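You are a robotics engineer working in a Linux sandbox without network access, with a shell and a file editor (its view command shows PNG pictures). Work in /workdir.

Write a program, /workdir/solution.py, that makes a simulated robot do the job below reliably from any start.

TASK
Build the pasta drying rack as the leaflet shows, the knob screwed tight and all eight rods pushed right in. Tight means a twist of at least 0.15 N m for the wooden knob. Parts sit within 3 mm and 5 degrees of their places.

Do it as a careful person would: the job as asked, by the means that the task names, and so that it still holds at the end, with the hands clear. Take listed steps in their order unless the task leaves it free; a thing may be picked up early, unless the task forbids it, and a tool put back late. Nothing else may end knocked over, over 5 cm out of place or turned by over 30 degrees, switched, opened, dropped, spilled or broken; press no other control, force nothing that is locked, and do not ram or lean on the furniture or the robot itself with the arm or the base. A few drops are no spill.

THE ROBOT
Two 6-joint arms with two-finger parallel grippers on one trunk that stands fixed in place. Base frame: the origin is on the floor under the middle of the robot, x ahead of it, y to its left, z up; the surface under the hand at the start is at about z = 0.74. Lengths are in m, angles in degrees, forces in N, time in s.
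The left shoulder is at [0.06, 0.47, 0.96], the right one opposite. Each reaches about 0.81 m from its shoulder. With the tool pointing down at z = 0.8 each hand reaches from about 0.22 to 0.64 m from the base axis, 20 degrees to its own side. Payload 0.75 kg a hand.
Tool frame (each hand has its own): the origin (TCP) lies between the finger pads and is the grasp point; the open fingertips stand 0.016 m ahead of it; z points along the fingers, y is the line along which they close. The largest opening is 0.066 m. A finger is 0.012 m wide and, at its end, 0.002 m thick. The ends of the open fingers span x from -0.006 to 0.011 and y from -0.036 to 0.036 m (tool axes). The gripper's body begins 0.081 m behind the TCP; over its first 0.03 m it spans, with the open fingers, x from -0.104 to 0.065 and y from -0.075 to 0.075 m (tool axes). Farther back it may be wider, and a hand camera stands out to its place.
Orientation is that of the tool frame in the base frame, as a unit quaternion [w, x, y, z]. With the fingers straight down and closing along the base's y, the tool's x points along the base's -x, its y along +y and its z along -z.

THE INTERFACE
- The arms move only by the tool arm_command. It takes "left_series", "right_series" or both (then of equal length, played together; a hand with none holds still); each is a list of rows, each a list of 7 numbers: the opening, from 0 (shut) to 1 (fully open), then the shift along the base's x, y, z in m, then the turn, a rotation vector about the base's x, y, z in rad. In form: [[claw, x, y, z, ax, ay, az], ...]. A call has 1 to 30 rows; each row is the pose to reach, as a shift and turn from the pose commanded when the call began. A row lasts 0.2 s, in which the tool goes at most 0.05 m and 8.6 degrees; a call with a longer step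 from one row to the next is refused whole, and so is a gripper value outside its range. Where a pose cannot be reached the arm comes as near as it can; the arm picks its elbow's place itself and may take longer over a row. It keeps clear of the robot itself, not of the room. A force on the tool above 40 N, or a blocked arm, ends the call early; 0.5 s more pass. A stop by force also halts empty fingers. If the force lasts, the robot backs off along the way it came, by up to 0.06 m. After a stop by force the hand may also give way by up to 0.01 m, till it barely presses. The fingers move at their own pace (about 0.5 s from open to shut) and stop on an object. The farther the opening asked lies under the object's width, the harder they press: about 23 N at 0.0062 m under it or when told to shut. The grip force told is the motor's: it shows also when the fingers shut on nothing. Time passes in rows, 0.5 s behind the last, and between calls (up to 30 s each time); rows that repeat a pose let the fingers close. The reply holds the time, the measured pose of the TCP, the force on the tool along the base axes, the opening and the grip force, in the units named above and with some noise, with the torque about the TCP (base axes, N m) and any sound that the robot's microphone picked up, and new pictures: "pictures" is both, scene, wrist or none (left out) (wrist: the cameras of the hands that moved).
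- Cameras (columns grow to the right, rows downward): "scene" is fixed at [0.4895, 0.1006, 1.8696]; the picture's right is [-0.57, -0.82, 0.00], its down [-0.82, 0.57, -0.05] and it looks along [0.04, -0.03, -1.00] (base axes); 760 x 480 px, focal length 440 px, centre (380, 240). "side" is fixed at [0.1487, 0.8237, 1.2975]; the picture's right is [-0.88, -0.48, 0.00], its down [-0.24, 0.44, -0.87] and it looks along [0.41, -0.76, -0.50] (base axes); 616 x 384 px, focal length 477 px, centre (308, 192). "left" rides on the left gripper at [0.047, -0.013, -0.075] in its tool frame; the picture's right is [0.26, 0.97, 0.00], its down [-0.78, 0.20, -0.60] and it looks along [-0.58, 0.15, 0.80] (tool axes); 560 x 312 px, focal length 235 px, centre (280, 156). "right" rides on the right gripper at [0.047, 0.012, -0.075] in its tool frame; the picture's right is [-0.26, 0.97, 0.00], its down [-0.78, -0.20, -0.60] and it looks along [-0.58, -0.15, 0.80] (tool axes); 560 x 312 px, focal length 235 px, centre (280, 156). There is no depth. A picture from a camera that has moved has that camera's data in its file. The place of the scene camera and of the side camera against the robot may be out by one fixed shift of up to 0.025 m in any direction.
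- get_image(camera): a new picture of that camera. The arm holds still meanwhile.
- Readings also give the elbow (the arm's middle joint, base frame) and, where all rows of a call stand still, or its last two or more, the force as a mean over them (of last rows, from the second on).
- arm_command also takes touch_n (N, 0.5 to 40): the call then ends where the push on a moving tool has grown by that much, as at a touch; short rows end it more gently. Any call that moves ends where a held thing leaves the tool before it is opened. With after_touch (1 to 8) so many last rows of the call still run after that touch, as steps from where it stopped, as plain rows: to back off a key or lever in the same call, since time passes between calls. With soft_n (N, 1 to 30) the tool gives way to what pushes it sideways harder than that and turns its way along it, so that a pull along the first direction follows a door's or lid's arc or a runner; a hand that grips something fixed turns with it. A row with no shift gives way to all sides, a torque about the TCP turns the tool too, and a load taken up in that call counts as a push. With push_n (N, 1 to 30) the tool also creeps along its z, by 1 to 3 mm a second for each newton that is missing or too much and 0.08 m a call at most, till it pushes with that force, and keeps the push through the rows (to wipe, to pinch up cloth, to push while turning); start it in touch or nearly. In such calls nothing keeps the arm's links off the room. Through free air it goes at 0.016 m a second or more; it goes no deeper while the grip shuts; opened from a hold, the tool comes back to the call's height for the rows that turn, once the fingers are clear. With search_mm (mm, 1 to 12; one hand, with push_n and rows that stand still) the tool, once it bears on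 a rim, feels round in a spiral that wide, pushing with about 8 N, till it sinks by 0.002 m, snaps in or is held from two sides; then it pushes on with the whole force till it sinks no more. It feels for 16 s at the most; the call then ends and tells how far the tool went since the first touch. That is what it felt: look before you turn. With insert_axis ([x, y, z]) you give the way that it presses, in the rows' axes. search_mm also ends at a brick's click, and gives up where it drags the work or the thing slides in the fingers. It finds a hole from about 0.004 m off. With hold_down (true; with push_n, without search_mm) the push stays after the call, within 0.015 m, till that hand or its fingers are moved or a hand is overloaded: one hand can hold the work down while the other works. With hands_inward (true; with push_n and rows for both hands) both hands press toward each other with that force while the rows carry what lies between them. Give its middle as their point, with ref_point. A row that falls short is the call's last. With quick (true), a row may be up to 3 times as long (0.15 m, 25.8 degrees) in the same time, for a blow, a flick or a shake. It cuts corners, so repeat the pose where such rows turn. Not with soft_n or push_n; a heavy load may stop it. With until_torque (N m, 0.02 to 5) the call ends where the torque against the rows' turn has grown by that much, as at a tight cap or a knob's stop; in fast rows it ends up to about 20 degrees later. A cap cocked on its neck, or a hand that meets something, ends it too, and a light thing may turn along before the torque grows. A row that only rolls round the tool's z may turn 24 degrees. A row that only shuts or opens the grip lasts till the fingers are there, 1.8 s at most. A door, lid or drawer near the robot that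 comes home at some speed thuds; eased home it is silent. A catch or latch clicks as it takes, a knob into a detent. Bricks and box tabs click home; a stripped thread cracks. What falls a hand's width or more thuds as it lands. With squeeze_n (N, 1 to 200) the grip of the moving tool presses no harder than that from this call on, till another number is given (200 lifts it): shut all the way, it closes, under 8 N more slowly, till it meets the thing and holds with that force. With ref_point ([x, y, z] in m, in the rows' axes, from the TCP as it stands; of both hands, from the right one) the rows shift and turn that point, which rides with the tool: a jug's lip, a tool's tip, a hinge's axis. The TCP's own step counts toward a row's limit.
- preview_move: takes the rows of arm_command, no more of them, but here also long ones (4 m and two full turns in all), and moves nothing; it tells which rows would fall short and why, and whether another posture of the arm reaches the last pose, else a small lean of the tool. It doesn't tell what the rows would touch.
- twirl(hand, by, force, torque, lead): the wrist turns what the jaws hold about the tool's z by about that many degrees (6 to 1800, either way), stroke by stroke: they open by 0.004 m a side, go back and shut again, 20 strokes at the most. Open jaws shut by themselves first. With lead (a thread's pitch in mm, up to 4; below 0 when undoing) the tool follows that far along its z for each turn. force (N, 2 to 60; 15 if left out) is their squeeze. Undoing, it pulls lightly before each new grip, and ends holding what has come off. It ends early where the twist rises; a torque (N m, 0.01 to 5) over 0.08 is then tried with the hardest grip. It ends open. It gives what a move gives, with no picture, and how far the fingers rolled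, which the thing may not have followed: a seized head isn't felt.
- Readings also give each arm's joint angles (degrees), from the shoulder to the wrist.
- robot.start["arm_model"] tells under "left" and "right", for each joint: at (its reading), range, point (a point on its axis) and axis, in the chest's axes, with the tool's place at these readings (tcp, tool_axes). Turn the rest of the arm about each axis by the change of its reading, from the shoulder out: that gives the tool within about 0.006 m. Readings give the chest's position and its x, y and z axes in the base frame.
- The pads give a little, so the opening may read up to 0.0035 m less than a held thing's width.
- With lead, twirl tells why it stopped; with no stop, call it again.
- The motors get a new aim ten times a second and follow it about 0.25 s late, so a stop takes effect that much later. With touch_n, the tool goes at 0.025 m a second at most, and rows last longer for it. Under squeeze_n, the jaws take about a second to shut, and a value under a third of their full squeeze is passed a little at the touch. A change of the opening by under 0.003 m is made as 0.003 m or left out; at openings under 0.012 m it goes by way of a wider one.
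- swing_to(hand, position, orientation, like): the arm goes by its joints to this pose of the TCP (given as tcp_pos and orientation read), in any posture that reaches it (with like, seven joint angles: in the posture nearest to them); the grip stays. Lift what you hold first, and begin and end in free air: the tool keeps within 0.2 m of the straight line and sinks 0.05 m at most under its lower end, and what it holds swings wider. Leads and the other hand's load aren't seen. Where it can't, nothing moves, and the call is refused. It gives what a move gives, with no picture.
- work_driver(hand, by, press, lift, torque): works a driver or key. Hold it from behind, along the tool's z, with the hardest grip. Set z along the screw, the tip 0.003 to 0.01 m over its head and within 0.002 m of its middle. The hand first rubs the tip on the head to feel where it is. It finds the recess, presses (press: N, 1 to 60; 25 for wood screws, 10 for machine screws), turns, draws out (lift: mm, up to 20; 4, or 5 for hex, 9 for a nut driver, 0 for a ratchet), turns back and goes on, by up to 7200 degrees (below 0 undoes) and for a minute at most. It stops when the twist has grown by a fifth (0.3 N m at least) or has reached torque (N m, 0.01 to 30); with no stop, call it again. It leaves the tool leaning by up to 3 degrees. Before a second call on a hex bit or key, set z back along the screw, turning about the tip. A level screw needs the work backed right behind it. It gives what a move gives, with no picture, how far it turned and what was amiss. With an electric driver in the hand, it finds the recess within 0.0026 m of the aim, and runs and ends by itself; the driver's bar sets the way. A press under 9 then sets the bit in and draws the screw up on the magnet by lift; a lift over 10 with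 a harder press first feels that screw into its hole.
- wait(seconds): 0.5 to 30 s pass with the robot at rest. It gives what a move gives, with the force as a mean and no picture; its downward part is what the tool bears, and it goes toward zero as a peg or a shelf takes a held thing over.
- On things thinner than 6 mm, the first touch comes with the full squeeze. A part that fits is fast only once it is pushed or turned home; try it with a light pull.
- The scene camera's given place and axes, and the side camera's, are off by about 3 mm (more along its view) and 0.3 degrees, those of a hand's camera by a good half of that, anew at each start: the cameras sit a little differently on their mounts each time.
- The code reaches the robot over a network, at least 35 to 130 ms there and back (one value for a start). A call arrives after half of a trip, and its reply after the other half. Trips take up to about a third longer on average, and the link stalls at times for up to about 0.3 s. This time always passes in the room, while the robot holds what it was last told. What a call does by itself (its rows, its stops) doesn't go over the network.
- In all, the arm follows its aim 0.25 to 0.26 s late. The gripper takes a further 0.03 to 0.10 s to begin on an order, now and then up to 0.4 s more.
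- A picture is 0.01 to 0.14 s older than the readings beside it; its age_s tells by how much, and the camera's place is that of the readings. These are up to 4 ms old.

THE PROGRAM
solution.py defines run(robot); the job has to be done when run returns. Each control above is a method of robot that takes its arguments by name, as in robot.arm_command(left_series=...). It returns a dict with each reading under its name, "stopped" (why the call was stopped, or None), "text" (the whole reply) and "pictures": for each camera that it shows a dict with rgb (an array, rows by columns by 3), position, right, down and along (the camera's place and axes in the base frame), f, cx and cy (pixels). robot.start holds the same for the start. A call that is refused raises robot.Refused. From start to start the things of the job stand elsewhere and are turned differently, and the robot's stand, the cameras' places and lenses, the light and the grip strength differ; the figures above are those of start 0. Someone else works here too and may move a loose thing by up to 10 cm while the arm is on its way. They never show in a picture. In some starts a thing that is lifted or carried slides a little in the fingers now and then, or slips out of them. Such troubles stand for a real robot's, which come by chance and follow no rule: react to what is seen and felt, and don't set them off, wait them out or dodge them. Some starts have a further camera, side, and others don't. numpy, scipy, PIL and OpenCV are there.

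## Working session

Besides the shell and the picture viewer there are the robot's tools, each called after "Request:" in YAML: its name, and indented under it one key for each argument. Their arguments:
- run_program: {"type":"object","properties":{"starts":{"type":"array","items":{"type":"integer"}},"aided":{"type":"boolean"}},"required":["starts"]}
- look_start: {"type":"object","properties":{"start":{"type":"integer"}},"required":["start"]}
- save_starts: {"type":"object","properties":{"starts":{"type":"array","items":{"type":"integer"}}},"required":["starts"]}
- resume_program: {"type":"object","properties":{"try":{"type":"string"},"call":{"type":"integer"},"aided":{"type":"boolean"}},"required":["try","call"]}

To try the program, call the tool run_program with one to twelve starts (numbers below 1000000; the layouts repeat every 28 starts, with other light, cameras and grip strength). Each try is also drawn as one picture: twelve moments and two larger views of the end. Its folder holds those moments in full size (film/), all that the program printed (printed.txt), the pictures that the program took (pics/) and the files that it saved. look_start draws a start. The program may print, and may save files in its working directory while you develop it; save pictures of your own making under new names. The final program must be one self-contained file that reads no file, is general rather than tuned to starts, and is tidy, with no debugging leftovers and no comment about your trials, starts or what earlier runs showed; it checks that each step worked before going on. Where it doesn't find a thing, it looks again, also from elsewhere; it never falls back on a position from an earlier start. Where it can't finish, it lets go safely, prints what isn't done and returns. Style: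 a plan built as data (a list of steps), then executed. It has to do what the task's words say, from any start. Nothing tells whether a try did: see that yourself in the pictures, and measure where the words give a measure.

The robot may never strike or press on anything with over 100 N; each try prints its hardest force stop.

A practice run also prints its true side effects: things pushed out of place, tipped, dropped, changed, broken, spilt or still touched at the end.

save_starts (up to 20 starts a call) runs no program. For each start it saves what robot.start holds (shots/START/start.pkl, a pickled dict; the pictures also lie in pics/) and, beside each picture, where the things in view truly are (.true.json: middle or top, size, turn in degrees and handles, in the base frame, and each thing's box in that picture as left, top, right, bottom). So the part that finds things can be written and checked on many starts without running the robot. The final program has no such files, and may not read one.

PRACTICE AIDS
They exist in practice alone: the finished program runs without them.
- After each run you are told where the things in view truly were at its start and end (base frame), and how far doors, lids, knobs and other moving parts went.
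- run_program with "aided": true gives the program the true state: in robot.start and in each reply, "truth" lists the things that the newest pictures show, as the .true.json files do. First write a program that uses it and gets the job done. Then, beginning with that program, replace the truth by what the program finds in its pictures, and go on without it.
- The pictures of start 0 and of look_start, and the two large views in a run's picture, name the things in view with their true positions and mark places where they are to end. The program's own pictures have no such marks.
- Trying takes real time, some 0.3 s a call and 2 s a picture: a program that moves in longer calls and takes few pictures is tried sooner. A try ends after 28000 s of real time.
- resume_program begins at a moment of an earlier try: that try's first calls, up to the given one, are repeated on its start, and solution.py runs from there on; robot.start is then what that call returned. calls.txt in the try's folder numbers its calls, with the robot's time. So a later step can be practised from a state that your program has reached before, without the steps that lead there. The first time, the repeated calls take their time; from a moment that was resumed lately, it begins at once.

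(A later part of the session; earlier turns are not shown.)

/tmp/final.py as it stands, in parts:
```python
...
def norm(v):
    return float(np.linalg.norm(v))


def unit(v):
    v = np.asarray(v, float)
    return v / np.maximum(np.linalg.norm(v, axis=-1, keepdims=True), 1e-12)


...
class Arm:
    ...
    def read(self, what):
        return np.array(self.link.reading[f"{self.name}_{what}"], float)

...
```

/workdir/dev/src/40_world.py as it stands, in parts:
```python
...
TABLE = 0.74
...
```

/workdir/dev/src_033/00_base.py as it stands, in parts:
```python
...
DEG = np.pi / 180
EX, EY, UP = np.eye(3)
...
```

```bash
cd /workdir; cat dev/src/60_hands.py
```

```text
# ---------------------------------------------------------------- choosing grasps and postures

WIDTHS = {"post": 2 * POST_HALF, "pale hub": 2 * HUB_HALF, "dark hub": 2 * HUB_HALF, "spacer": 2 * SPACER_HALF,
          "knob": 0.032, "rod": 2 * ROD_RADIUS}
GRIP_POINTS = {"post": (0.08, 0.115, 0.148), "pale hub": (HUB_HEIGHT / 2,), "dark hub": (HUB_HEIGHT / 2,),
               "spacer": (SPACER_HEIGHT / 2,), "knob": (0.021,), "rod": (-0.025, 0.0, 0.025)}
STRETCHES = {"post": [(0, 0, 0), (3, 9, 0), (3, -9, 0), (6, 18, 0), (6, -18, 0)],
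             "spacer": [(0, 0, 0), (3, 15, 0), (3, -15, 0)], "knob": [(0, 0, 0), (1, 0, 0.004), (3, 0, 0.007)],
             "pale hub": [(0, 0, 0), (1, 0, 0.011), (3, 0, 0.021)], "dark hub": [(0, 0, 0), (1, 0, 0.011), (3, 0, 0.021)]}
HOOKING = {"foot": (FOOT_HEIGHT - 0.009, 10, 13), "pale hub": (HUB_HEIGHT - 0.006, 4, 3), "dark hub": (HUB_HEIGHT - 0.006, 4, 3)}
STAND_OFF = 0.055
POST_LEAN = 1.9 * DEG


def open_for(thing):
    return min(FULL_OPENING, WIDTHS[thing.kind] + (0.02 if thing.kind == "rod" else 0.035))


def backed(tool, distance):
    return tool.shifted(-distance * tool.R[:, 2])


def grasps(thing):
    """Poses of the tool, in the thing's axes, that close the fingers level on it, each with a cost."""
    pose, axis = thing.pose, thing.pose.R[:, 2]
    if thing.kind not in ("rod", "knob"):
        across = [side * pose.R[:, i] for side in (1, -1) for i in (0, 1) if abs(pose.R[2, i]) < 0.5]
    elif abs(axis[2]) > 0.9:
        across = [rz(angle * DEG)[:, 0] for angle in range(0, 360, 15)]
    else:
        across = [side * unit(np.cross(UP, axis)) for side in (1, -1)]
    tilts = [tilt for tilt in range(-90, 91, 5) if tilt % 10 == 0 or 30 < abs(tilt) < 60]
    palm = stacked(HAND_BODY)
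    for square_on, height, tilt, (cost, twist, short) in itertools.product(
            across, GRIP_POINTS[thing.kind], tilts, STRETCHES.get(thing.kind, [(0, 0, 0)])):
        y = rz(twist * DEG) @ square_on
        ahead = unit(np.cross(y, UP))
        z = ahead * np.sin(tilt * DEG) - UP * np.cos(tilt * DEG)
        z = unit(z - y * (y @ z))
        tool = backed(Pose(pose((0, 0, height)) - short * np.sign(tilt) * ahead, np.c_[np.cross(y, z), y, z]), GRIP_DEPTH)
        floor = TABLE + (0.0075 if thing.kind == "rod" and pose.p[2] > TABLE + 0.013 else 0.0035)
        lowest = tool([(x, 0, 0.02) for x in (-0.006, 0.006)] + [(x, 0, 0.008) for x in (-0.012, 0.012)])[:, 2].min()
        grasp = pose.inv() @ tool.shifted(max(0, floor - lowest) * UP)
        if thing.kind not in ("rod", "post") or gaps_between(palm, stacked(placed(grasp.inv(), thing.shape.bulk))).min() > 0.008:
            yield cost, grasp


def squared(kind, place):
    """A thing's place in the tool once the closing fingers have centred it and turned it flat against them."""
    y = place.R[1]
    flat = unit(y * (1, 1, 0)) if kind in ("rod", "knob") else np.sign(y) * (np.abs(y) == np.abs(y).max())
    centre = place.local(GRIP_DEPTH * UP)[2] * UP
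    R = place.R @ turn(np.cross(flat, y))
    return Pose(place(centre) * (1, 0, 1) - R @ centre, R)


def before(thing, tool, distance):
    """The tool that far from the thing on its way there, which is a steep way for what lies on the table."""
    away = -tool.R[:, 2]
    if thing.pose.p[2] < TABLE + 0.025:
        away = unit(away * (1, 1, 0) + UP * max(away[2], 1.7 * norm(away[:2])))
    return tool.shifted(distance * away)


def pick_tools(thing, grasp):
    """The tool's poses before, at and after the pick."""
    tool = thing.pose @ grasp
    return [before(thing, tool, STAND_OFF), tool] + [tool.shifted(0.05 * UP)] * (thing.carrier is None)


def hook_tools(arm, thing, points):
    """The steepest poses with the shut fingertips in the thing's hole while the thing is at the points; or None.

    The fingertips go well into the foot's socket only from corner to corner.
    """
    tools, first = [], heading(points[0] - arm.chain.shoulder)
    corner = first + wrap(thing.pose.yaw + 45 * DEG - first, np.pi / 2)
    for point in points:
        azimuth = heading(point - arm.chain.shoulder)
        for tilt in np.arange(0, 56, 2) * DEG:
            R = tool_axes(azimuth, tilt, (azimuth - corner) * (thing.kind == "foot"))
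            tip = tool_axes(azimuth, tilt) @ (0.007 * np.sin(tilt), 0, 0.021)
            tool = Pose(point + HOOKING[thing.kind][0] * UP - tip, R)
            q = arm.posture(tool)
            if q is not None and abs(q[3]) < 1 and q[2] > 42 * DEG and q[1] < 67 * DEG:
                tools.append(tool)
                break
        else:
            return None
    return tools


class Joint:
    """Where a thing goes: its possible seats on a carrier, the mouth, the way in and how far it goes."""

    def __init__(self, carrier, seats, mouth, way, depth, tilt=None, witnesses=()):
        self.carrier, self.seats, self.depth, self.tilt = carrier, seats, depth, tilt
        self.mouth, self.way = np.array(mouth, float), np.array(way, float)
        self.witnesses = list(witnesses) or [carrier]
        self.level = bool(abs(self.inward[2]) < 0.5)

    @property
    def inward(self):
        return self.carrier.pose.R @ self.way

    @property
    def opening(self):
        return self.carrier.pose(self.mouth)

    def beyond(self, course):
        """How far the carrier has been pushed past where the course has it."""
        return (self.carrier.pose.p - course.carrier.pose.p) @ course.inward

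    def tool(self, seat, grasp, short=0.0):
        """The tool's pose when the thing is that far short of its seat."""
        return (self.carrier.pose @ seat @ grasp).shifted(-short * self.inward)

    def tools(self, seat, grasp):
        home = self.tool(seat, grasp)
        return [self.tool(seat, grasp, self.depth + 0.024), home, backed(home, 0.04)]

    def tip(self, seat):
        """The point of the thing that goes in first, in its own axes."""
        return seat.local(self.mouth + self.depth * self.way)

    def misfit(self, thing, seat):
        """How far the thing is short of its seat, how far its tip is off to the side, and its slant."""
        wanted = self.carrier.pose @ seat
        miss = thing.pose(self.tip(seat)) - wanted(self.tip(seat))
        slant = rotvec(thing.pose.R @ wanted.R.T)
        if thing.kind in ("rod", "knob"):
            slant = np.cross(thing.pose.R[:, 2], wanted.R[:, 2])
        return -miss @ self.inward, norm(np.cross(miss, self.inward)), norm(slant)

    def course(self, offset=(0, 0)):
        """The joint as it lies under the push, aimed up and aside by the offset; a level push leans the post."""
        if not self.level:
            return self
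        hub, post, way = self.carrier.pose, self.carrier.carrier.pose, unit(self.inward * (1, 1, 0))
        corner = np.abs(way @ post.R[:, :2]).sum()
        lean = (corner * POST_LEAN - way @ post.R[:, 2]) * np.cross(UP, way)
        leaned = hub.swung(post.p + corner * POST_HALF * way, lean).shifted(np.dot(offset, [UP, np.cross(UP, way)]))
        give = (leaned(self.mouth) - hub(self.mouth)) @ way
        return Joint(Thing(self.carrier.name, leaned), self.seats, self.mouth - give * self.way, self.way, self.depth + give)

    def dislike(self, tool):
        """How badly the hand's own camera sees the joint."""
        if self.level:
            x, _, z = tool.local(self.carrier.pose(self.mouth + self.depth * self.way))
            return min(3.0, ((np.arctan2(0.047 - x, z + 0.075) - 45 * DEG) / (20 * DEG)) ** 2)
        return 0.0 if self.tilt is None else ((np.arctan2(-tool.R[2, 0], -tool.R[2, 2]) - self.tilt) / (25 * DEG)) ** 2

    def bad_side(self, eye, other_eye):
        """How badly the joint is seen from the eye, if it is perhaps seen from another eye as well."""
        cost = ((np.arcsin(unit(self.opening - eye) @ self.inward) - 20 * DEG) / (22 * DEG)) ** 2
        if other_eye is not None:
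            cost += 5 * np.dot(*unit(np.cross([eye, other_eye] - self.opening, self.inward))) ** 2
        return cost


class Planner:
    """Chooses how to hold things and from where to watch; 'whim' varies the choice after a mishap."""

    def __init__(self, world):
        self.world, self.whim, self.random = world, 0.0, np.random.default_rng(2)

    def chance(self):
        return self.whim * self.random.random()

    def seat(self, space, joint, grasp, limit=40.0, least=0.0015):
        """The cheapest (cost, seat, joint angles) for a thing held like this; or None."""
        best = None
        for seat in joint.seats:
            tools = joint.tools(seat, grasp)
            dislike = joint.dislike(tools[1]) + self.chance()
            rated = dislike < limit and space.rate(tools, least, limit - dislike)
            if rated:
                limit = rated[0] + dislike
                best = limit, seat, rated[1]
        return best

    def grasp(self, thing, joint, arms, limit=25.0):
        """The cheapest (cost, arm, grasp) that suits the pick and, if one is given, the joint; or None."""
        best, least = None, 0.0015 - 0.001 * self.whim
        for arm in arms:
            space = self.world.space(arm, [thing], open_for(thing), other_at=[])
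            picks = [(cost, space.rate(pick_tools(thing, grasp), least, limit - cost), grasp) for cost, grasp in grasps(thing)]
            picks = [(cost + rated[0] + self.chance(), grasp) for cost, rated, grasp in picks if rated]
            for cost, grasp in sorted(picks, key=lambda pick: pick[0]):
                held = squared(thing.kind, grasp.inv()).inv()
                seated = cost < limit and (self.seat(space, joint, held, (limit - cost) / 2) if joint else [0.0])
                if seated:
                    limit = cost + 2 * seated[0]
                    best = limit, arm, grasp
        return best

    def grasp_at(self, thing, place, *conditions):
        """The cheapest grasp if the thing lay at the place."""
        was = thing.carrier, thing.place
        thing.carrier, thing.place = None, place
        choice = self.grasp(thing, *conditions)
        thing.carrier, thing.place = was
        return choice

    def drag(self, thing, points, ignore=()):
        """The arm that can slide the thing through the points, and its joint angles above the first; or None."""
        for arm in sorted(self.world.arms.values(), key=lambda arm: norm(points[-1] - arm.chain.shoulder)):
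            tools = hook_tools(arm, thing, points)
            if tools:
                tools = [before(thing, tools[0], 0.07), *tools, before(thing, tools[-1], 0.07)]
                rated = self.world.space(arm, [thing, *ignore], 0.0, other_at=[]).rate(tools, 0.004)
                if rated:
                    return arm, rated[1][0]
        return None

    def vantage(self, watcher, joint, shown, other_at):
        """Joint angles from which the watcher's camera sees each (shape, pose, spot) round that spot; or None."""
        world, point, other = self.world, np.mean([spot for *_, spot in shown], 0), self.world.other(watcher)
        space, view = world.space(watcher, opening=FULL_OPENING, other_at=other_at), world.look(watcher.name)
        solids = arm_boxes(other, other_at[0], other.opening) + [
            box for thing in world.things.values() if not thing.arm for box in placed(thing.pose, thing.shape.solids)]
        mount, choices = world.mounts[watcher.name], []
        other_eye = other.tool(other_at[0])(world.mounts[other.name].p) if world.held(other) else None
        for azimuth, tilt, roll, distance, aim in itertools.product(range(-90, 91, 18), range(0, 76, 15), (0, 50, -50),
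                                                                    (0.06, 0.1, 0.15, 0.21), (0.46, 0.25)):
            R = tool_axes(heading(point - watcher.chain.shoulder) + azimuth * DEG, tilt * DEG, roll * DEG)
            tool = Pose(point - R @ (mount.p[0] - aim * (distance - mount.p[2]), 0, distance), R)
            cost = joint.bad_side(tool(mount.p), other_eye) + (distance / 0.12) ** 2 + (roll / 100) ** 2
            cost += 8 * np.sum(~view.shows(view.project([spot for *_, spot in shown], tool @ mount)))
            choices.append((cost + self.chance(), tool))
        best, limit = None, 30.0
        for cost, tool in sorted(choices, key=lambda choice: choice[0]):
            rated = cost < limit and space.rate([tool], 0.02, limit - cost)
            if rated:
                eye = tool @ mount
                losses = []  # dev
                for shape, pose, spot in shown:
                    points = pose(shape.outline(pose.local(eye.p), 0.02)[0])
                    points = points[np.linalg.norm(points - spot, axis=1) < 0.05]
                    lost = hidden(eye.p, points, solids) | ~view.shows(view.project(points, eye))
                    cost += 6 * (lost.mean() if len(points) else 1)
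                    losses.append(round(float(lost.mean()), 1) if len(points) else 1)  # dev
                if cost + rated[0] < limit:
                    best, limit = rated[1][0], cost + rated[0]
                    info = losses, other_eye is not None and round(np.arccos(np.dot(*unit(np.cross([eye.p, other_eye] - joint.opening, joint.inward)))) / DEG), round(np.arcsin(unit(joint.opening - eye.p) @ joint.inward) / DEG), round(norm(joint.opening - eye.p) * 1e3), round(rated[0], 1)  # dev
        note("vantage", watcher.name, round(float(limit), 1), best is not None and info)
        return best

    def free_places(self, thing, near, shunned=()):
        """Places on the table with room round them for the thing, the nearest to the point first."""
        world, resting = self.world, restings(thing.kind)[0]
        boxes = stacked(list(shunned) + FURNITURE[1:] + [box for other in world.things.values() if other is not thing
                                                         and not other.arm for box in placed(other.pose, other.shape.bulk)])
        low, high = sorted(rest.pose.p[1] for rest in world.all("rest"))
        places = [Pose((x, y, TABLE), rz(self.random.uniform(-np.pi, np.pi))) @ resting
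                  for x in np.arange(0.28, 0.66, 0.025) for y in np.arange(low - 0.15, high + 0.15, 0.025)]
        rooms = [gaps_between(stacked(placed(place, thing.shape.bulk)), boxes).min() for place in places]
        places = sorted((place for place, room in zip(places, rooms) if room > 0.055), key=lambda place: norm(place.p - near))
        slots = [rest.pose @ at for rest in world.all("rest") for at in ON_REST if thing.kind == "rod"]
        return [slot for slot in slots if all(norm(rod.pose.p - slot.p) > 0.03 for rod in world.all("rod"))] + places
```

```bash
cd /workdir; cat dev/src/65_join.py
```

```text
# ---------------------------------------------------------------- taking things and putting them together

ALIGNED = 0.0008
SEATED = 0.0015
PECKS = np.array([(0, 0), (1.2, 0), (-1.2, 0), (0, 0.8), (0, -0.8)]) / 1000
SHORTFALLS = {"rod": 0.002, "knob": 0.003}


class Hands:
    """Picking, putting down and joining, each under the cameras' eyes."""

    def __init__(self, world):
        self.world, self.planner = world, Planner(world)

    def holds(self, arm, thing):
        return abs(arm.opening - WIDTHS[thing.kind] + 0.001) < 0.004

    def take(self, arm, thing, grasp, witnesses=()):
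        """Closes the fingers on the thing."""
        world = self.world
        arm.set_opening(open_for(thing))
        if not world.space(arm, [thing]).rate(pick_tools(thing, grasp), 0):
            world.park(world.other(arm))
        beside = [rod for rod in world.all("rod") if thing.kind == "rod" and rod is not thing and not rod.missing
                  and rod.carrier is thing.carrier and norm(rod.pose.p - thing.pose.p) < 0.15]
        for back in (STAND_OFF, 0.028, 0):
            rated = world.space(arm, [thing]).rate(pick_tools(thing, grasp), -0.003)
            if not rated:
                raise Trouble(f"the fingers have no room at the {thing.name}")
            if back == STAND_OFF:
                world.travel(arm, rated[1][0])
            else:
                arm.settle(before(thing, thing.pose @ grasp, back), 0.003 if back else 0.0013, tries=2 if back else 3)
            views = [world.look(arm.name)]
            if world.see(views, [thing], [*beside, *witnesses], (1.5, 4) if back else (0.7,)):
                if back and thing.kind == "rod" and thing.carrier is None:
                    world.find_ends(views, thing)
            elif back == STAND_OFF:
                thing.missing = thing.carrier is None
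                raise Trouble(f"the {thing.name} is not where it was")
        if abs(arm.pose.local((thing.pose @ grasp).p)[1]) > 0.0018:
            arm.settle(thing.pose @ grasp, 0.0013, tries=2)
        arm.set_opening(0)
        note("closed", thing.name, round(arm.opening * 1e3, 1), arm.read("gripper_force"), arm.pose.local((thing.pose @ grasp).p) * 1e3, truth_of(world, thing.name))
        if not self.holds(arm, thing):
            arm.set_opening(open_for(thing))
            raise Trouble(f"the fingers did not close on the {thing.name}")
        thing.hand_over(arm)
        thing.place = squared(thing.kind, thing.place)

    def pick(self, arm, thing, grasp):
        self.take(arm, thing, grasp)
        arm.glide(arm.target.shifted(0.05 * UP), 0.006)
        self.world.see([self.world.look(arm.name)], [thing])

    def let_go(self, arm, thing, carrier=None, seat=None):
        arm.set_opening(open_for(thing))
        thing.hand_over(carrier, seat)
        arm.glide(backed(arm.target, 0.042), 0.008)

    def put_down(self, arm, thing, near, shunned=(), suits=lambda place: True):
        """Sets the held thing on a free place of the table."""
        world, grasp = self.world, thing.place.inv()
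        space = world.space(arm, [thing], open_for(thing), other_at=[])
        for place in self.planner.free_places(thing, near, shunned)[:150]:
            seats = [Pose(place.p, rz(angle * DEG) @ place.R) @ flip for flip in symmetries(thing.kind)
                     for angle in ([0] if thing.kind in ("post", "rod") else range(0, 360, 45))]
            drop = 0.009 if thing.kind == "rod" and place.p[2] < TABLE + 0.013 else 0.0
            joint = Joint(Thing("foot", Pose(drop * UP)), seats, place.p, -UP, 0.01)
            seated = self.planner.seat(space, joint, grasp, 6, 0.0005)
            if seated and suits(seated[1]):
                world.travel(arm, seated[2][0])
                arm.glide(joint.tool(seated[1], grasp, 0.002), 0.005)
                arm.press(arm.target, -3 * UP)
                self.let_go(arm, thing)
                thing.place, thing.tumbled = seated[1], thing.kind in ("post", "rod")
                return
        raise Trouble(f"there is no place to put the {thing.name} down")

    def pull(self, arm, thing, tools, ways):
        """Moves the hooked fingers through the poses, but no farther than the thing comes along."""
        _, down, pull = HOOKING[thing.kind]
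        arm.press(arm.target, -down * UP)
        for tool, way in zip(tools, ways):
            arm.press(tool, pull * way - down * UP, 0.005)
            lag = arm.pose.p - arm.target.p
            note("dragged", tool.p, lag * 1e3, truth_of(self.world, thing.name))
            if norm(lag) > 0.028 or lag[2] < -0.007:
                break

    def drag(self, thing, points, arm, first):
        """Slides a thing through the points, with the shut fingertips in its hole."""
        world, least = self.world, 0.75 if thing.kind == "foot" else 0.5
        world.park(world.other(arm))
        arm.set_opening(FULL_OPENING)
        world.travel(arm, first)
        if not world.see([world.look(arm.name)], [thing], wides=(2, 5)) or level_distance(thing.pose.p, points[0]) > 0.015:
            thing.missing = True
            raise Trouble(f"the {thing.name} is not where it was")
        tools = hook_tools(arm, thing, [thing.pose.p, *points[1:]]) or hook_tools(arm, thing, points)
        arm.set_opening(0)
        arm.settle(tools[0].shifted(0.018 * UP), 0.001, -UP)
        try:
            arm.press(tools[0])
            if world.see([world.look(arm.name)], [thing], wides=(2,), least=least):
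                self.pull(arm, thing, tools[1:], unit(np.diff(points, axis=0)))
        finally:
            thing.place = Pose(arm.pose((0, 0, 0.019)) * (1, 1, 0) + thing.pose.p[2] * UP, thing.pose.R)
            arm.press(arm.pose)
            arm.glide(before(thing, arm.pose, 0.07))
            arm.set_opening(FULL_OPENING)
        thing.missing = not world.see([world.look(arm.name)], [thing], wides=(5, 15), least=least)
        if thing.missing:
            raise Trouble(f"the {thing.name} did not come along")

    def draw_near(self, thing):
        """Slides a hub that is too far off to be gripped to where it can be."""
        world, planner, pose = self.world, self.planner, thing.pose
        others = stacked([box for other in world.things.values() if other is not thing for box in placed(other.pose, other.shape.bulk)])
        room = min(0.018, gaps_between(stacked(placed(pose, thing.shape.bulk)), others).min() - 0.003)
        for length, angle, arm in itertools.product((0.06, 0.09, 0.13), (0, 20, -20, 40, -40, 60, -60), world.arms.values()):
            way = rz(angle * DEG) @ unit((arm.chain.shoulder - pose.p) * (1, 1, 0))
            points = np.linspace(pose.p, pose.p + length * way, 4)
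            swept = stacked([box for point in points[1:] for box in placed(Pose(point, pose.R), thing.shape.bulk)])
            how = gaps_between(swept, others).min() > room and planner.drag(thing, points)
            if how and planner.grasp_at(thing, Pose(points[-1], pose.R), None, [arm], 3.0):
                return self.drag(thing, points, *how)
        raise Trouble(f"the {thing.name} is out of reach")

    def shift(self, thing, near, shunned=(), suits=lambda place: True):
        """Moves a loose thing to another place on the table."""
        choice = self.planner.grasp(thing, None, self.world.arms.values())
        if choice:
            self.pick(choice[1], thing, choice[2])
            self.put_down(choice[1], thing, near, shunned, suits)
        elif thing.kind in HOOKING:
            self.draw_near(thing)
        else:
            raise Trouble(f"the {thing.name} is out of reach")

    def watch(self, arm, thing, joint, wides=(1.0, 4.0)):
        """Updates the thing and its joint from both hands' cameras; gives the views if both were seen."""
        world = self.world
        for _ in range(2):
            views = [world.look(each.name) for each in (arm, world.other(arm))]
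            if world.see(views, [thing], joint.witnesses, wides, witnessed=True):
                return views
        return []

    def post_hands(self, arm, joint, shown, postures):
        """Sends the arm to the last of its postures, and the other hand to where it sees the joint and each
        (shape, pose, spot) while the arm is in the first."""
        world, watcher, witness = self.world, self.world.other(arm), joint.witnesses[0]
        watcher.set_opening(FULL_OPENING)
        for _ in range(2):
            q = self.planner.vantage(watcher, joint, [*shown, (witness.shape, witness.pose, joint.opening)], postures + [arm.aim])
            if q is None:
                world.park(watcher)
            else:
                world.travel(watcher, q)
            posted = watcher.aim
            world.travel(arm, postures[-1])
            if watcher.aim is posted:
                break

    def present(self, arm, thing, joint):
        """Brings the held thing near its joint, and the other hand to watch; gives its seat."""
        world, grasp = self.world, thing.place.inv()
        seated = self.planner.seat(world.space(arm, [thing], open_for(thing), other_at=[]), joint, grasp, least=-0.003)
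        if not seated:
            self.put_down(arm, thing, thing.pose.p)
            raise Trouble(f"the {thing.name} has to be held in another way")
        _, seat, chain = seated
        near = joint.tool(seat, grasp, joint.depth + 0.004)
        spots = [joint.opening] + [joint.opening - ROD_LENGTH * joint.inward] * joint.level
        self.post_hands(arm, joint, [(thing.shape, near @ thing.place, spot) for spot in spots], [arm.solve(near), *chain[::-1]])
        return seat

    def align(self, arm, thing, joint, seat, offset):
        """Brings the held thing's tip to just before the mouth; gives the joint as it will lie under the push."""
        for look in range(4):
            views = self.watch(arm, thing, joint, (1, 4, 9))
            if not views:
                raise Trouble(f"the {thing.name} and its place are not both to be seen")
            if joint.level and look == 0:
                self.world.find_ends(views, thing)
            course = joint.course(offset)
            short, aside, slant = course.misfit(thing, seat)
            note("misfit", round((short - course.depth) * 1e3, 1), round(aside * 1e3, 1), round(slant / DEG, 1), round(joint.misfit(thing, seat)[0] * 1e3), truth_of(self.world, thing.name), truth_of(self.world, "post"))
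            if short < course.depth + 0.008 and aside < ALIGNED * (1 + look / 4) and slant < 1.2 * DEG:
                break
            gap = 0.004 if aside < 0.009 and slant < 6 * DEG else 0.02
            arm.settle(course.tool(seat, thing.place.inv(), course.depth + gap), ALIGNED, course.inward, thing.place(joint.tip(seat)), 3)
        return course

    def lower(self, arm, thing, joint, seat, radius):
        """Lowers the thing a little way in, feeling round so widely if it bears on the rim; tells whether it went in."""
        reach = min(joint.depth, 0.008)
        aim = joint.tool(seat, thing.place.inv(), joint.depth - reach)
        arm.press(aim, pace=0.002)
        for step in range(1, 7):
            short, aside, slant = joint.misfit(thing, seat)
            note("enter", step, True, round((short - joint.depth) * 1e3, 1), round(aside * 1e3, 1), round(slant / DEG, 1), truth_of(self.world, thing.name))
            if short < joint.depth - reach / 2 and aside < 0.004:
                arm.press(aim, -4 * UP)
                seen = self.watch(arm, thing, joint, (2.0, 5.0))
                short, aside, slant = joint.misfit(thing, seat)
                note("entered", bool(seen), round((short - joint.depth) * 1e3, 1), round(aside * 1e3, 1), round(slant / DEG, 1), truth_of(self.world, thing.name))
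                return bool(seen) and short < joint.depth - reach / 2 and slant < (4 + self.planner.whim) * DEG
            if aside > 0.002 + radius:
                break
            side = radius * (step > 1) * rz(step * 2.4)[:, 0]
            arm.press(aim.swung(joint.opening, (2, -2, 0)[step % 3] * DEG * UP).shifted(side), -3 * UP, 0.002)
        return False

    def press_down(self, arm, thing, joint, seat):
        """Pushes the entered thing down to the end of its way."""
        home = joint.tool(seat, thing.place.inv())
        arm.press(home)
        for force, twist in ((5, 0), (9, 1.5), (13, -1.5)):
            arm.press(home.swung(joint.opening, twist * DEG * UP), -force * UP)
            note("pushed", force, np.array(joint.misfit(thing, seat)) * (1e3, 1e3, 1 / DEG), truth_of(self.world, thing.name))
            if joint.misfit(thing, seat)[0] < SEATED or thing.kind == "knob":
                break
        arm.press(arm.pose)

    def feed(self, arm, rod, joint, seat, course):
        """Pushes the rod's tip past the mouth, never so far that the foot tips much; tells whether it went in."""
        rod.entered, short, aside = True, joint.depth - 0.005, np.zeros(3)
        for _ in range(3):
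            arm.press(course.tool(seat, rod.place.inv(), short).shifted(aside), pace=0.002)
            if not self.watch(arm, rod, joint, (2.0, 4.0)):
                break
            miss = rod.pose(joint.tip(seat)) - joint.opening
            note("enter", _ + 0, True, round(-miss @ joint.inward * 1e3, 1), round(norm(np.cross(miss, joint.inward)) * 1e3, 1), round(miss[2] * 1e3, 1), round(joint.beyond(course) * 1e3, 1), truth_of(self.world, rod.name), truth_of(self.world, "post"))
            if norm(np.cross(miss, joint.inward)) > 0.006:
                break
            if miss @ joint.inward > 0.003:
                return True
            if miss @ joint.inward < -0.001 and joint.beyond(course) > 0:
                rod.place = rod.place.shifted(-(miss @ joint.inward) * joint.inward @ arm.pose.R)
                return False
            aside = aside - miss + joint.inward * (miss @ joint.inward)
            short -= np.clip(0.004 - joint.beyond(course), 0, 0.004)
        return False

    def push_in(self, arm, rod, joint, seat, course, upright):
        """Pushes the rod to the bottom of its hole and lets the post come back upright; tells whether it was in the hole."""
        rod.entered, beyond, across = True, 0.002, np.cross(UP, course.inward)
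        for pitch in (0, 1.5, -1.5, 0):
            arm.press(course.tool(seat, rod.place.inv(), -beyond).swung(course.carrier.pose(joint.mouth), pitch * DEG * across), pace=0.002)
            self.watch(arm, rod, joint, (2.0, 4.0))
            note("pushed", np.array(joint.misfit(rod, seat)) * (1e3, 1e3, 1 / DEG), round(joint.beyond(course) * 1e3, 1), truth_of(self.world, rod.name), truth_of(self.world, "post"))
            if joint.misfit(rod, seat)[0] < 0.0008 and joint.beyond(course) > -0.001:
                break
            beyond += np.clip(0.002 - joint.beyond(course), 0, 0.004)
        if joint.misfit(rod, seat)[0] > 0.008:
            return False
        hub = upright.towards(course.carrier.pose, 0.45)
        arm.press((hub @ seat @ rod.place.inv()).swung(hub(joint.mouth), -DEG * across), pace=0.0015)
        return True

    def push_home(self, arm, thing, joint, seat, course, upright):
        if joint.level:
            return self.push_in(arm, thing, joint, seat, course, upright)
        self.press_down(arm, thing, joint, seat)
        return True

    def release(self, arm, thing, joint, seat):
        self.let_go(arm, thing, joint.carrier, seat)
        thing.place = seat

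    def insert(self, arm, thing, joint):
        seat = self.present(arm, thing, joint)
        for peck in PECKS:
            course, upright = self.align(arm, thing, joint, seat, peck * (1 + self.planner.whim) + (0.0005, 0)), joint.carrier.pose
            inside = False
            with contextlib.suppress(Trouble):
                if joint.level:
                    inside = self.feed(arm, thing, joint, seat, course)
                else:
                    inside = self.lower(arm, thing, joint, seat, 0.001 + norm(peck))
                inside = inside and self.push_home(arm, thing, joint, seat, course, upright)
            if inside or not self.holds(arm, thing):
                return self.release(arm, thing, joint, seat)
            arm.press(arm.target.shifted((course.misfit(thing, seat)[0] - course.depth - 0.022) * course.inward))
            thing.entered = False
        raise Trouble(f"the {thing.name} does not go in")

    def measure(self, thing, joint, arm, allowed):
        """How far a joined thing is short of home, or None if it is not there, and whether that is clear to see.

        Unless it is seen to be within the allowed shortfall, it is looked at again from elsewhere.
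        """
        world, views, short, clear = self.world, [], None, False
        for watcher in [None] + sorted(world.arms.values(), key=lambda each: norm(each.chain.shoulder - thing.pose.p)):
            if watcher:
                arm = world.other(watcher)
                world.park(arm)
                spot = thing.pose.p - joint.inward * ROD_LENGTH / 2 if joint.level else joint.opening
                self.post_hands(arm, joint, [(thing.shape, thing.pose, spot)], [arm.aim])
            new = [world.look(each.name) for each in ([watcher] if watcher else [arm, world.other(arm)])]
            if world.see(new + views, [thing], joint.witnesses, (2.0, 6.0), witnessed=True):
                views = new + views
                clear = not joint.level or world.gauge(new, thing) or world.gauge(views, thing)
                short = joint.misfit(thing, thing.seat)[0]
                note("shortfall", thing.name, np.array(joint.misfit(thing, thing.seat)) * (1e3, 1e3, 1 / DEG), clear, truth_of(self.world, thing.name), truth_of(self.world, joint.carrier.name))
                if clear and short < allowed:
                    break
        return short, clear

    def reseat(self, thing, joint):
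        """Takes hold of a joined thing again and pushes it home."""
        seat, arms, joint = thing.seat, self.world.arms.values(), copy.copy(joint)
        joint.seats = [seat]
        choice = self.planner.grasp(thing, joint, arms, 8.0) or self.planner.grasp(thing, None, arms)
        if not choice:
            raise Trouble(f"the {thing.name} cannot be reached to push it home")
        _, arm, grasp = choice
        chain = self.world.space(arm, [thing], open_for(thing), other_at=[]).rate(pick_tools(thing, grasp), -0.003)[1]
        arm.set_opening(open_for(thing))
        self.post_hands(arm, joint, [(thing.shape, thing.pose, joint.opening)], chain[::-1])
        self.take(arm, thing, grasp, joint.witnesses)
        try:
            self.push_home(arm, thing, joint, seat, joint.course(), joint.carrier.pose)
        finally:
            self.release(arm, thing, joint, seat)
        return arm

    def confirm(self, thing, joint, arm):
        """Makes sure that the joined thing is there and home."""
        for pushes in range(3):
            doubts = pushes + self.planner.whim
            allowed = SHORTFALLS.get(thing.kind, SEATED) + 0.0004 * min(doubts, 3)
            short, clear = self.measure(thing, joint, arm, allowed)
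            if short is None or short > joint.depth - 0.001:
                thing.lose()
                raise Trouble(f"the {thing.name} is not in its place")
            if short < allowed and (clear or doubts):
                return
            arm = self.reseat(thing, joint)
        raise Trouble(f"the {thing.name} does not go right home")

    def fetch(self, things, joint, arms):
        """Picks up one of the things in a grasp that suits the joint, after moving it to a better place if need be."""
        planner, long = self.planner, things[0].kind in ("post", "rod")
        for limit in np.array([9.0, 16.0, 30.0, 30.0][long:]) + 2 * planner.whim:
            for thing in things:
                choice = planner.grasp(thing, joint, arms, 5.0) or planner.grasp(thing, joint, self.world.arms.values(), limit)
                if choice:
                    note("fetch", thing.name, round(float(choice[0]), 1), choice[1].name, choice[2].p * 1e3, round(180 - (thing.pose @ choice[2]).lean / DEG))
                    self.pick(choice[1], thing, choice[2])
                    return thing
            thing = things[planner.random.integers(min(len(things), 2))]
            if limit >= 30 or not long:
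                note("shift", thing.name)
                self.shift(thing, joint.carrier.pose.p * (1, 0.5, 0) + (0.12, 0, TABLE),
                           suits=lambda place: planner.grasp_at(thing, place, joint, arms, 16.0))
        raise Trouble(f"the {thing.name} cannot be held in a way that suits its place")

    def join(self, things, joint, arms):
        """Puts one of the things into the joint, or goes on with one that is held or there."""
        thing = next((thing for thing in things if thing.carrier is not None), None) or self.fetch(things, joint, arms)
        arm = thing.arm
        if arm:
            checkpoint(self.world, thing.name + " picked")
            self.insert(arm, thing, joint)
        self.confirm(thing, joint, arm or self.world.nearest_arm(thing.pose.p))
```

```bash
cd /workdir; cat dev/src/70_rack.py dev/src/90_run.py; cat dev/head.txt dev/load.py dev/t35.py dev/drop.py
```

```text
# ---------------------------------------------------------------- the steps of the job

KNOB_REACH = 0.492
KNOB_LOOSE, KNOB_TIGHT = 0.2445, 0.239
LEVELS = {"pale hub": POST_SHOULDER, "spacer": POST_SHOULDER + HUB_HEIGHT, "dark hub": POST_SHOULDER + HUB_HEIGHT + SPACER_HEIGHT}
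TWIST_SOUGHT, TWIST_ENOUGH = 0.28, 0.21
HUBS = ("pale hub", "dark hub")
SMALL_PARTS = ("pale hub", "dark hub", "spacer", "knob")


def symmetries(kind):
    """The poses, in its own axes, in which a part takes up the same room."""
    turns = [Pose(R=rz(angle * DEG)) for angle in range(0, 360, 30 if kind in ("rod", "knob") else 90)]
    if kind in ("post", "knob"):
        return turns
    flip = Pose((0, 0, 2 * GRIP_POINTS[kind][0] * (kind != "rod")), rx(np.pi))
    return turns + [each @ flip for each in turns]


class Rack:
    """What it takes to build the rack."""

    def __init__(self, world):
        self.world, self.hands, self.lookout = world, Hands(world), Lookout(world)

    def survey(self):
        self.lookout.survey()

    def drags(self):
        """Ways (cost, points, small parts in the way, boxes swept) for the foot to come within the knob's reach."""
        world, foot = self.world, self.world.things["foot"]
        others = [thing for thing in world.things.values() if thing is not foot]
        boxes = [(thing, at, half) for thing in others for at, half in placed(thing.pose, thing.shape.bulk)]
        owners, boxes = np.array([box[0].name for box in boxes]), stacked([box[1:] for box in boxes])
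        small, overhang = np.isin(owners, SMALL_PARTS), FOOT_HALF * np.abs(foot.pose.R[0, :2]).sum()
        for arm, radius, angle in itertools.product(world.arms.values(), (0.475, 0.45), range(36, 70, 3)):
            goal = arm.chain.shoulder * (1, 1, 0) + radius * rz(-np.sign(arm.chain.shoulder[1]) * angle * DEG)[:, 0] + TABLE * UP
            if goal[0] - overhang < 0.215:
                continue
            cost = ((level_distance(goal, world.other(arm).chain.shoulder) - 0.58) / 0.05) ** 2
            cost += sum((max(0, 0.3 - level_distance(goal, thing.pose.p)) / 0.06) ** 2 for thing in others if thing.kind in ("rest", "holder"))
            crowding = {thing.name for thing in others if thing.name in SMALL_PARTS and level_distance(goal, thing.pose.p) < 0.15}
            aside = np.cross(UP, unit(goal - foot.pose.p))
            for bend, share in [(0, 0.5), *itertools.product((-0.1, -0.05, 0.05, 0.1), (0.15, 0.5, 0.85))]:
                corners = [foot.pose.p, foot.pose.p + share * (goal - foot.pose.p) + bend * aside, goal]
                points = np.vstack([np.linspace(a, b, 9)[1:] for a, b in zip(corners, corners[1:])])
                swept = [box for point in points for box in placed(Pose(point, foot.pose.R), foot.shape.bulk)]
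                gaps = gaps_between(boxes, stacked(swept))
                now = gaps_between(boxes, stacked(placed(foot.pose, foot.shape.bulk)))
                close = gaps < np.minimum(0.022, now - 0.003)
                if not (close & ~small).any():
                    blockers = [thing for thing in others if thing.name in crowding | set(owners[close])]
                    yield cost + 5 * len(blockers) + 15 * abs(bend) + 3 * norm(goal - foot.pose.p), [corners[0], *points[1::2]], blockers, swept

    def bring_foot(self):
        """Slides the foot to where a hand can turn the knob from straight above."""
        world, foot, planner = self.world, self.world.things["foot"], self.hands.planner
        for _ in range(8):
            self.lookout.review()
            if level_distance(foot.pose.p, world.nearest_arm(foot.pose.p).chain.shoulder) < KNOB_REACH:
                return
            for _, points, blockers, swept in sorted(self.drags(), key=lambda drag: drag[0] + planner.chance()):
                how = planner.drag(foot, points, blockers)
                if how:
                    break
            else:
                raise Trouble("the foot has no way to come within reach")
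            note("drag", how[0].name, np.array(points)[:, :2].round(3).tolist(), [b.name for b in blockers])
            if blockers:
                self.hands.shift(blockers[0], blockers[0].pose.p, [(at, half + 0.02) for at, half in swept])
            else:
                self.hands.drag(foot, points, *how)
            for arm in world.arms.values():
                world.park(arm)
        raise Trouble("the foot does not come within reach")

    def joint(self, name):
        """Where the named part goes."""
        things = self.world.things
        post, stack = things["post"], [things[part] for part in reversed(LEVELS) if things[part].seat is not None]
        if name == "post":
            seats = [Pose((0, 0, FOOT_HEIGHT)) @ each for each in symmetries(name)]
            return Joint(things["foot"], seats, (0, 0, FOOT_HEIGHT), -UP, TENON_LENGTH)
        if name == "knob":
            seats = [Pose((0, 0, KNOB_LOOSE)) @ each for each in symmetries(name)]
            return Joint(post, seats, (0, 0, STUD_TOP), -UP, STUD_TOP - KNOB_LOOSE, 10 * DEG, stack)
        seats = [Pose((0, 0, LEVELS[name]), rz(45 * DEG * (name == "dark hub"))) @ each for each in symmetries(name)]
        return Joint(post, seats, (0, 0, NECK_TOP), -UP, NECK_TOP - LEVELS[name], 40 * DEG,
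                     [post] + [thing for thing in stack if thing.name != name])

    def fit_part(self, name):
        if self.world.things[name].carrier is None:
            self.lookout.review()
        self.hands.join([self.world.things[name]], self.joint(name), self.world.arms.values())

    def twist(self, arm):
        return abs(arm.read("moment")[2])

    def stroke(self, arm, end, snug):
        """Turns the held knob towards the wrist's end angle; gives the twists felt in small steps once it is snug."""
        twists, way = [], np.sign(end - arm.aim[5])
        while (end - arm.aim[5]) * way > 5 * DEG:
            if snug:
                arm.roll(arm.aim[5] + way * 4 * DEG, 4 * DEG)
                twists.append(self.twist(arm))
                if max(twists) > TWIST_SOUGHT or len(twists) > 7 and min(twists[-6:]) > 0.14:
                    break
                snug = len(twists) < 6 or max(twists[-6:]) > 0.14
            else:
                stopped = arm.roll(arm.aim[5] + way * min(50 * DEG, (end - arm.aim[5]) * way), 8 * DEG, until_torque=0.1)
                snug = stopped or self.twist(arm) > 0.15
                note("turn", round(arm.aim[5] / DEG), stopped, self.twist(arm))
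        return twists

    def tighten_knob(self):
        world, knob, joint = self.world, self.world.things["knob"], self.joint("knob")
        if knob.carrier is not joint.carrier:
            self.fit_part("knob")
        arm = world.nearest_arm(knob.pose.p)
        begin, end = arm.zero[5] + np.array([-150, 150]) * DEG * arm.chain.sense

        def grip(height=0.0):
            """The wrist wound back, with the fingers round the knob's rim."""
            point = joint.carrier.pose((0, 0, knob.place.p[2] + 0.029 + height))
            q = arm.solve(Pose(point, tool_axes(heading(point - arm.chain.shoulder), 0)))
            return np.r_[q[:5], begin]

        arm.set_opening(0.048)
        postures = [grip(), np.r_[grip()[:5], 0], np.r_[grip()[:5], np.pi / 2], grip(0.03)]
        self.hands.post_hands(arm, joint, [(knob.shape, knob.pose, joint.opening)], postures)
        twists = []
        for stroke in range(16):
            if not self.hands.watch(arm, knob, joint, (1, 3)) and stroke == 0:
                raise Trouble("the knob is not to be seen on the post")
            arm.settle(arm.tool(grip()), 0.0012, tries=3)
            arm.set_opening(0)
            try:
                if not self.hands.holds(arm, knob):
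                    if arm.opening < 0.015:
                        knob.lose()
                    raise Trouble("the fingers did not close on the knob")
                arm.press(arm.target, -2.5 * UP * (knob.place.p[2] > KNOB_LOOSE - 0.002))
                twists = self.stroke(arm, end, bool(twists) and twists[-1] > 0.14)
            finally:
                arm.set_opening(0.048)
            note("stroke", stroke, round(knob.place.p[2] * 1e3, 1), twists, truth_of(world, "knob"), truth_of(world, "foot"))
            knob.seat = Pose((0, 0, max(KNOB_TIGHT, knob.seat.p[2] - 0.0008)), knob.seat.R)
            arm.glide(arm.target.shifted(0.02 * UP))
            if max(twists, default=0) > TWIST_SOUGHT or len(twists) > 7 and np.median(twists[-4:]) > TWIST_ENOUGH:
                self.hands.watch(arm, knob, joint, (1, 3))
                note("tight", knob.place.p * 1e3)
                if knob.place.p[2] > KNOB_TIGHT + 0.0028:
                    raise Trouble("the knob has seized before it is down")
                return
            arm.roll(begin, 20 * DEG)
        raise Trouble("the knob does not come tight")

    def rod_joint(self, hub, hole):
        mouth = rod_hole(hole)
        seats = [mouth @ Pose((0, 0, ROD_LENGTH / 2 - ROD_DEPTH)) @ each for each in symmetries("rod")]
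        witnesses = [hub] + [self.world.things[name] for name in LEVELS if name != hub.name]
        return Joint(hub, seats, mouth.p, -mouth.R[:, 2], ROD_DEPTH, None, witnesses)

    def rod_in(self, hub, hole):
        return next((rod for rod in self.world.all("rod") if rod.carrier is hub
                     and unit(rod.seat.p[:2]) @ rod_hole(hole).R[:2, 2] > 0.9), None)

    def fit_rod(self, name, number):
        """Fills one hole of the hub; the two holes to the left are the left hand's, the others the right's."""
        world, hub = self.world, self.world.things[name]
        if hub.order is None:
            hub.order = sorted(range(4), key=lambda hole: -(hub.pose @ rod_hole(hole)).p[1])
        rank = (0, 3, 1, 2)[number]
        hole, arm = hub.order[rank], world.arms[HANDS[rank // 2]]
        spare = [rod for rod in world.all("rod") if rod.seat is None and not rod.missing]
        spare.sort(key=lambda rod: (world.nearest_arm(rod.pose.p) is not arm, norm(rod.pose.p - hub.pose.p)))
        rod = self.rod_in(hub, hole)
        self.hands.join([rod] if rod else spare, self.rod_joint(hub, hole), [arm])

    def recover(self):
        """After a mishap: frees the hands from whatever they are at, and finds what was dropped or moved."""
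        world = self.world
        for arm in world.arms.values():
            arm.rest()
            for thing in world.held(arm):
                if not self.hands.holds(arm, thing):
                    thing.lose()
            if not world.held(arm):
                arm.set_opening(max(arm.opening, 0.03))
            space = world.space(arm)
            for step in (-0.05 * arm.target.R[:, 2], 0.05 * UP) if space.gap(arm.aim) < 0.01 else ():
                q = arm.posture(arm.target.shifted(step))
                if q is not None and space.gap(q) > space.gap(arm.aim) and np.abs(q - arm.aim).max() < 0.6:
                    arm.glide(arm.tool(q), 0.006)
                    break
        for arm in world.arms.values():
            world.park(arm)
        self.lookout.review()

    def withdraw(self):
        """Puts down whatever is still held, and takes the hands clear."""
        for arm in self.world.arms.values():
                for thing in self.world.held(arm):
                    self.hands.put_down(arm, thing, thing.pose.p)
            with contextlib.suppress(Trouble):
                self.world.park(arm)


# ---------------------------------------------------------------- the plan

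PLAN = [
    ("find the parts", Rack.survey),
    ("bring the foot within reach", Rack.bring_foot),
    ("stand the post in the foot", Rack.fit_part, "post"),
    ("slide the pale hub onto the post", Rack.fit_part, "pale hub"),
    ("slide the spacer onto the post", Rack.fit_part, "spacer"),
    ("slide the dark hub onto the post", Rack.fit_part, "dark hub"),
    ("set the knob on the post", Rack.fit_part, "knob"),
    ("screw the knob tight", Rack.tighten_knob),
    *[(f"push rod {number + 1} into the {hub}", Rack.fit_rod, hub, number)
      for hub in HUBS for number in range(4)],
    *[(f"check rod {number + 1} of the {hub}", Rack.fit_rod, hub, number)
      for number in (0, 2, 1, 3) for hub in HUBS],
]
ATTEMPTS = 10


def carry_out(rack, action, *arguments):
    """Does one step, with new attempts after mishaps; gives the last trouble if none of them worked."""
    trouble = None
    for attempt in range(ATTEMPTS):
        rack.hands.planner.whim = attempt % 4
        try:
            if trouble and action is not Rack.survey:
                rack.recover()
            action(rack, *arguments)
            return None
        except Exception as error:
            note("TROUBLE", error, "" if isinstance(error, Trouble) else traceback.format_exc())
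            trouble = error
    return trouble


def build(rack, plan):
    for index, (title, *step) in enumerate(plan):
        note("STEP", title, rack.world.link.reading["time_s"], round(time.process_time()))
        trouble = carry_out(rack, *step)
        if trouble:
            print(f"Stopped: {trouble}. Not done: " + "; ".join(title for title, *_ in plan[index:]) + ".")
            break
        checkpoint(rack.world, title)
    else:
        print("The rack is built.")
    rack.withdraw()


def run(robot):
    build(Rack(World(Link(robot))), PLAN)
"""Builds the pasta drying rack: foot, post, pale hub, spacer, dark hub, knob and eight rods.

The parts are found by fitting their shapes to the pictures, which also tell the errors of the arms and cameras.
One hand joins each part while the other hand's camera watches, and each joint is checked before the next step.
The steps are listed in PLAN, at the end of the file.
"""
import glob,sys
for _f in sorted(glob.glob('/workdir/dev/src/[0-8]*.py'))+['/workdir/dev/devlog.py']: exec(compile(open(_f).read(),_f,'exec'))
import json
def note(*a): print(*a)
def dec(p):
    if 'rgb' not in p: p['rgb']=cv2.imdecode(np.frombuffer(p['png'],np.uint8),1)
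    return p
def sheet(ims,cols,out='/workdir/pics/m1.png'):
    h=max(i.shape[0] for i in ims);w=max(i.shape[1] for i in ims);S=np.zeros((h*((len(ims)+cols-1)//cols),w*cols,3),np.uint8)
    for k,i in enumerate(ims): S[k//cols*h:k//cols*h+i.shape[0],k%cols*w:k%cols*w+i.shape[1]]=i
    cv2.imwrite(out,S)
class Lk:
    def __init__(s,st): s.reading=dict(st)
def rundir(r): return sorted(glob.glob(f'/workdir/runs/{r}*'))[0]
def getlog(r): return pickle.load(open(rundir(r)+'/log.pkl','rb'))
def world_at(r,c):
    S=pickle.load(open(rundir(r)+'/states.pkl','rb')); L=getlog(r); lk=Lk(L[0][2]); return restore(lk,{**S[c],'call':c}),L
def view_at(W,L,i,cam=None):
    for n,k,r in L[:i+1]: W.link.reading.update(r)
    cam=cam or L[i][1].get('camera') or list(L[i][2]['pictures'])[0]
    return W.view(Shot(W,cam,dec(L[i][2]['pictures'][cam])))
def true_world(k):
    st=pickle.load(open(f'/workdir/shots/{k}/start.pkl','rb')); W=World(Lk(st)); TT={}
    for f in glob.glob(f'/workdir/shots/{k}/pics/*.true.json'):
        for t in json.load(open(f))['things']: TT[t['name'],tuple(t['centre'])]=t
    T=truth_things([t for t in TT.values() if t['name']!='leaflet'])
    W.things={n:Thing(n,P) for n,P in T.items() if n in SHAPES or n[:3] in('rod','res')}
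    return W
exec(open('/workdir/dev/load.py').read())
import re
def note(*a): pass
out=[]; ims=[]
for d in sorted(glob.glob('/workdir/runs/033*')):
    txt=open(d+'/notes.txt').read(); ST=pickle.load(open(d+'/states.pkl','rb'))
    m=re.search(r'\[(\d+)\] closed knob.*\(\[(.*?)\]',txt); c=max(k for k in ST if k<int(m[1]))
    W,L=world_at(d.split('/')[-1],c)
    calls=sorted({int(x) for x in re.findall(r"\[(\d+)\] locate \['\w+'\] [\d.]+ \{'knob'",txt[:m.start()]) if int(x)>c})[-3:]
    for i in calls:
        v=view_at(W,L,i); K=W.things['knob']; v=W.screened(v,[K])
        g=Guess(K.pose,spread(6,2,0.3,0)); f=Fit([(v,Guess(v.camera),[('k',K.shape,g)])]).search(); K.place=g.pose()
        out.append((d[-3:],i,v,g.pose()))
        if i==calls[-1]:
            p=v.project(g.pose()((0,0,.016))).astype(int); im=v.image[max(p[1]-62,0):p[1]+62,p[0]-62:p[0]+62,::-1]
            im=dec(L[i][2]['pictures'][v.name])['rgb'][max(p[1]-62,0):p[1]+62,p[0]-62:p[0]+62,::-1]
            ims.append(cv2.resize((255*(im/255.)**.7).astype(np.uint8),None,fx=3,fy=3,interpolation=cv2.INTER_CUBIC))
    for *_,v,_ in out: v.maps={}
pickle.dump(out,open('/tmp/knobs.pkl','wb')); sheet(ims,4)
def experiment(W):
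    R = np.random.default_rng(int(abs(W.link.reading['left_tcp_pos'][0] * 1e6 + W.link.reading['right_tcp_pos'][1] * 1e5)))
    todo = {k for k in KINDS if R.random() < KINDS[k]}
    pick = Hands.pick
    def faulty(self, arm, thing, grasp):
        if thing.kind not in todo:
            return pick(self, arm, thing, grasp)
        todo.discard(thing.kind)
        self.take(arm, thing, grasp)
        arm.glide(arm.target.shifted(R.uniform(0.03, 0.05) * UP), 0.006)
        if R.random() < 0.6:
            with contextlib.suppress(Trouble):
                way = unit((W.things['foot'].pose.p - arm.target.p) * (1, 1, 0)) * R.uniform(0.01, 0.04) + R.uniform(0, 0.05) * UP
                arm.glide(arm.target.shifted(way) @ Pose(R=turn(R.normal(size=3) * 8 * DEG)))
        arm.set_opening(open_for(thing)); arm.set_opening(0); arm.set_opening(0)
        W.look(arm.name); W.look('scene')
        note('DROPPED', thing.name, thing.pose.p, truth_of(W, thing.name))
        raise Trouble('dropped')
    Hands.pick = faulty
    build(Rack(W), PLAN[:UPTO])
KINDS = {'post': 0.65, 'pale hub': 1, 'spacer': 1, 'dark hub': 1, 'knob': 1}
UPTO = 7
ATTEMPTS = 6
```

```bash
cd /workdir; cat > dev/t36.py <<'E'
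exec(open('/workdir/dev/load.py').read())
def note(*a): pass
D=pickle.load(open('/tmp/knobs.pkl','rb'))
print(len(D))
ims=[]
for s,i,v,P in D[2::3]:
    # rectified silhouette: sample image on the plane through the axis, facing the camera
    eye=v.camera.p; side=unit(np.cross(UP,eye-P.p))
    el=np.arcsin(unit(eye-P((0,0,.016)))[2])/DEG
    print(s,i,round(el),round(norm(eye-P.p)*1e3),(P.p[2]-TABLE)*1e3)
E
OMP_NUM_THREADS=1 python3 dev/t36.py; grep -h -o '"name": "[a-z ]*knob[^}]*' shots/0/pics/000_scene.true.json; python3 - <<'E'
import json
for t in json.load(open('/workdir/shots/0/pics/000_scene.true.json'))['things']:
    if 'knob' in t['name']: print(t)
E
```

```text
36
168 613 24 103 -3.8222301008351556
170 465 14 106 0.3000288701294762
171 378 44 112 -1.2522558040919396
172 249 53 114 -3.1045556272809582
174 233 42 112 -1.3751543589961557
181 391 13 104 -0.9540399488707774
183 271 51 113 -1.214483361290486
185 288 28 109 -1.2425860595919325
187 257 52 116 -3.193358362512777
189 280 53 118 -2.6389821298049565
193 216 52 116 -1.429212539772684
195 286 30 105 -4.267286447878438
"name": "wooden knob", "centre": [0.766, -0.37, 0.755], "size": [0.032, 0.032, 0.031], "yaw": -179.0, "tilt": 0, "foot_top_z": [0.74, 0.771], "box": [460, 66, 473, 80]
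{'name': 'wooden knob', 'centre': [0.766, -0.37, 0.755], 'size': [0.032, 0.032, 0.031], 'yaw': -179.0, 'tilt': 0, 'foot_top_z': [0.74, 0.771], 'box': [460, 66, 473, 80]}
```

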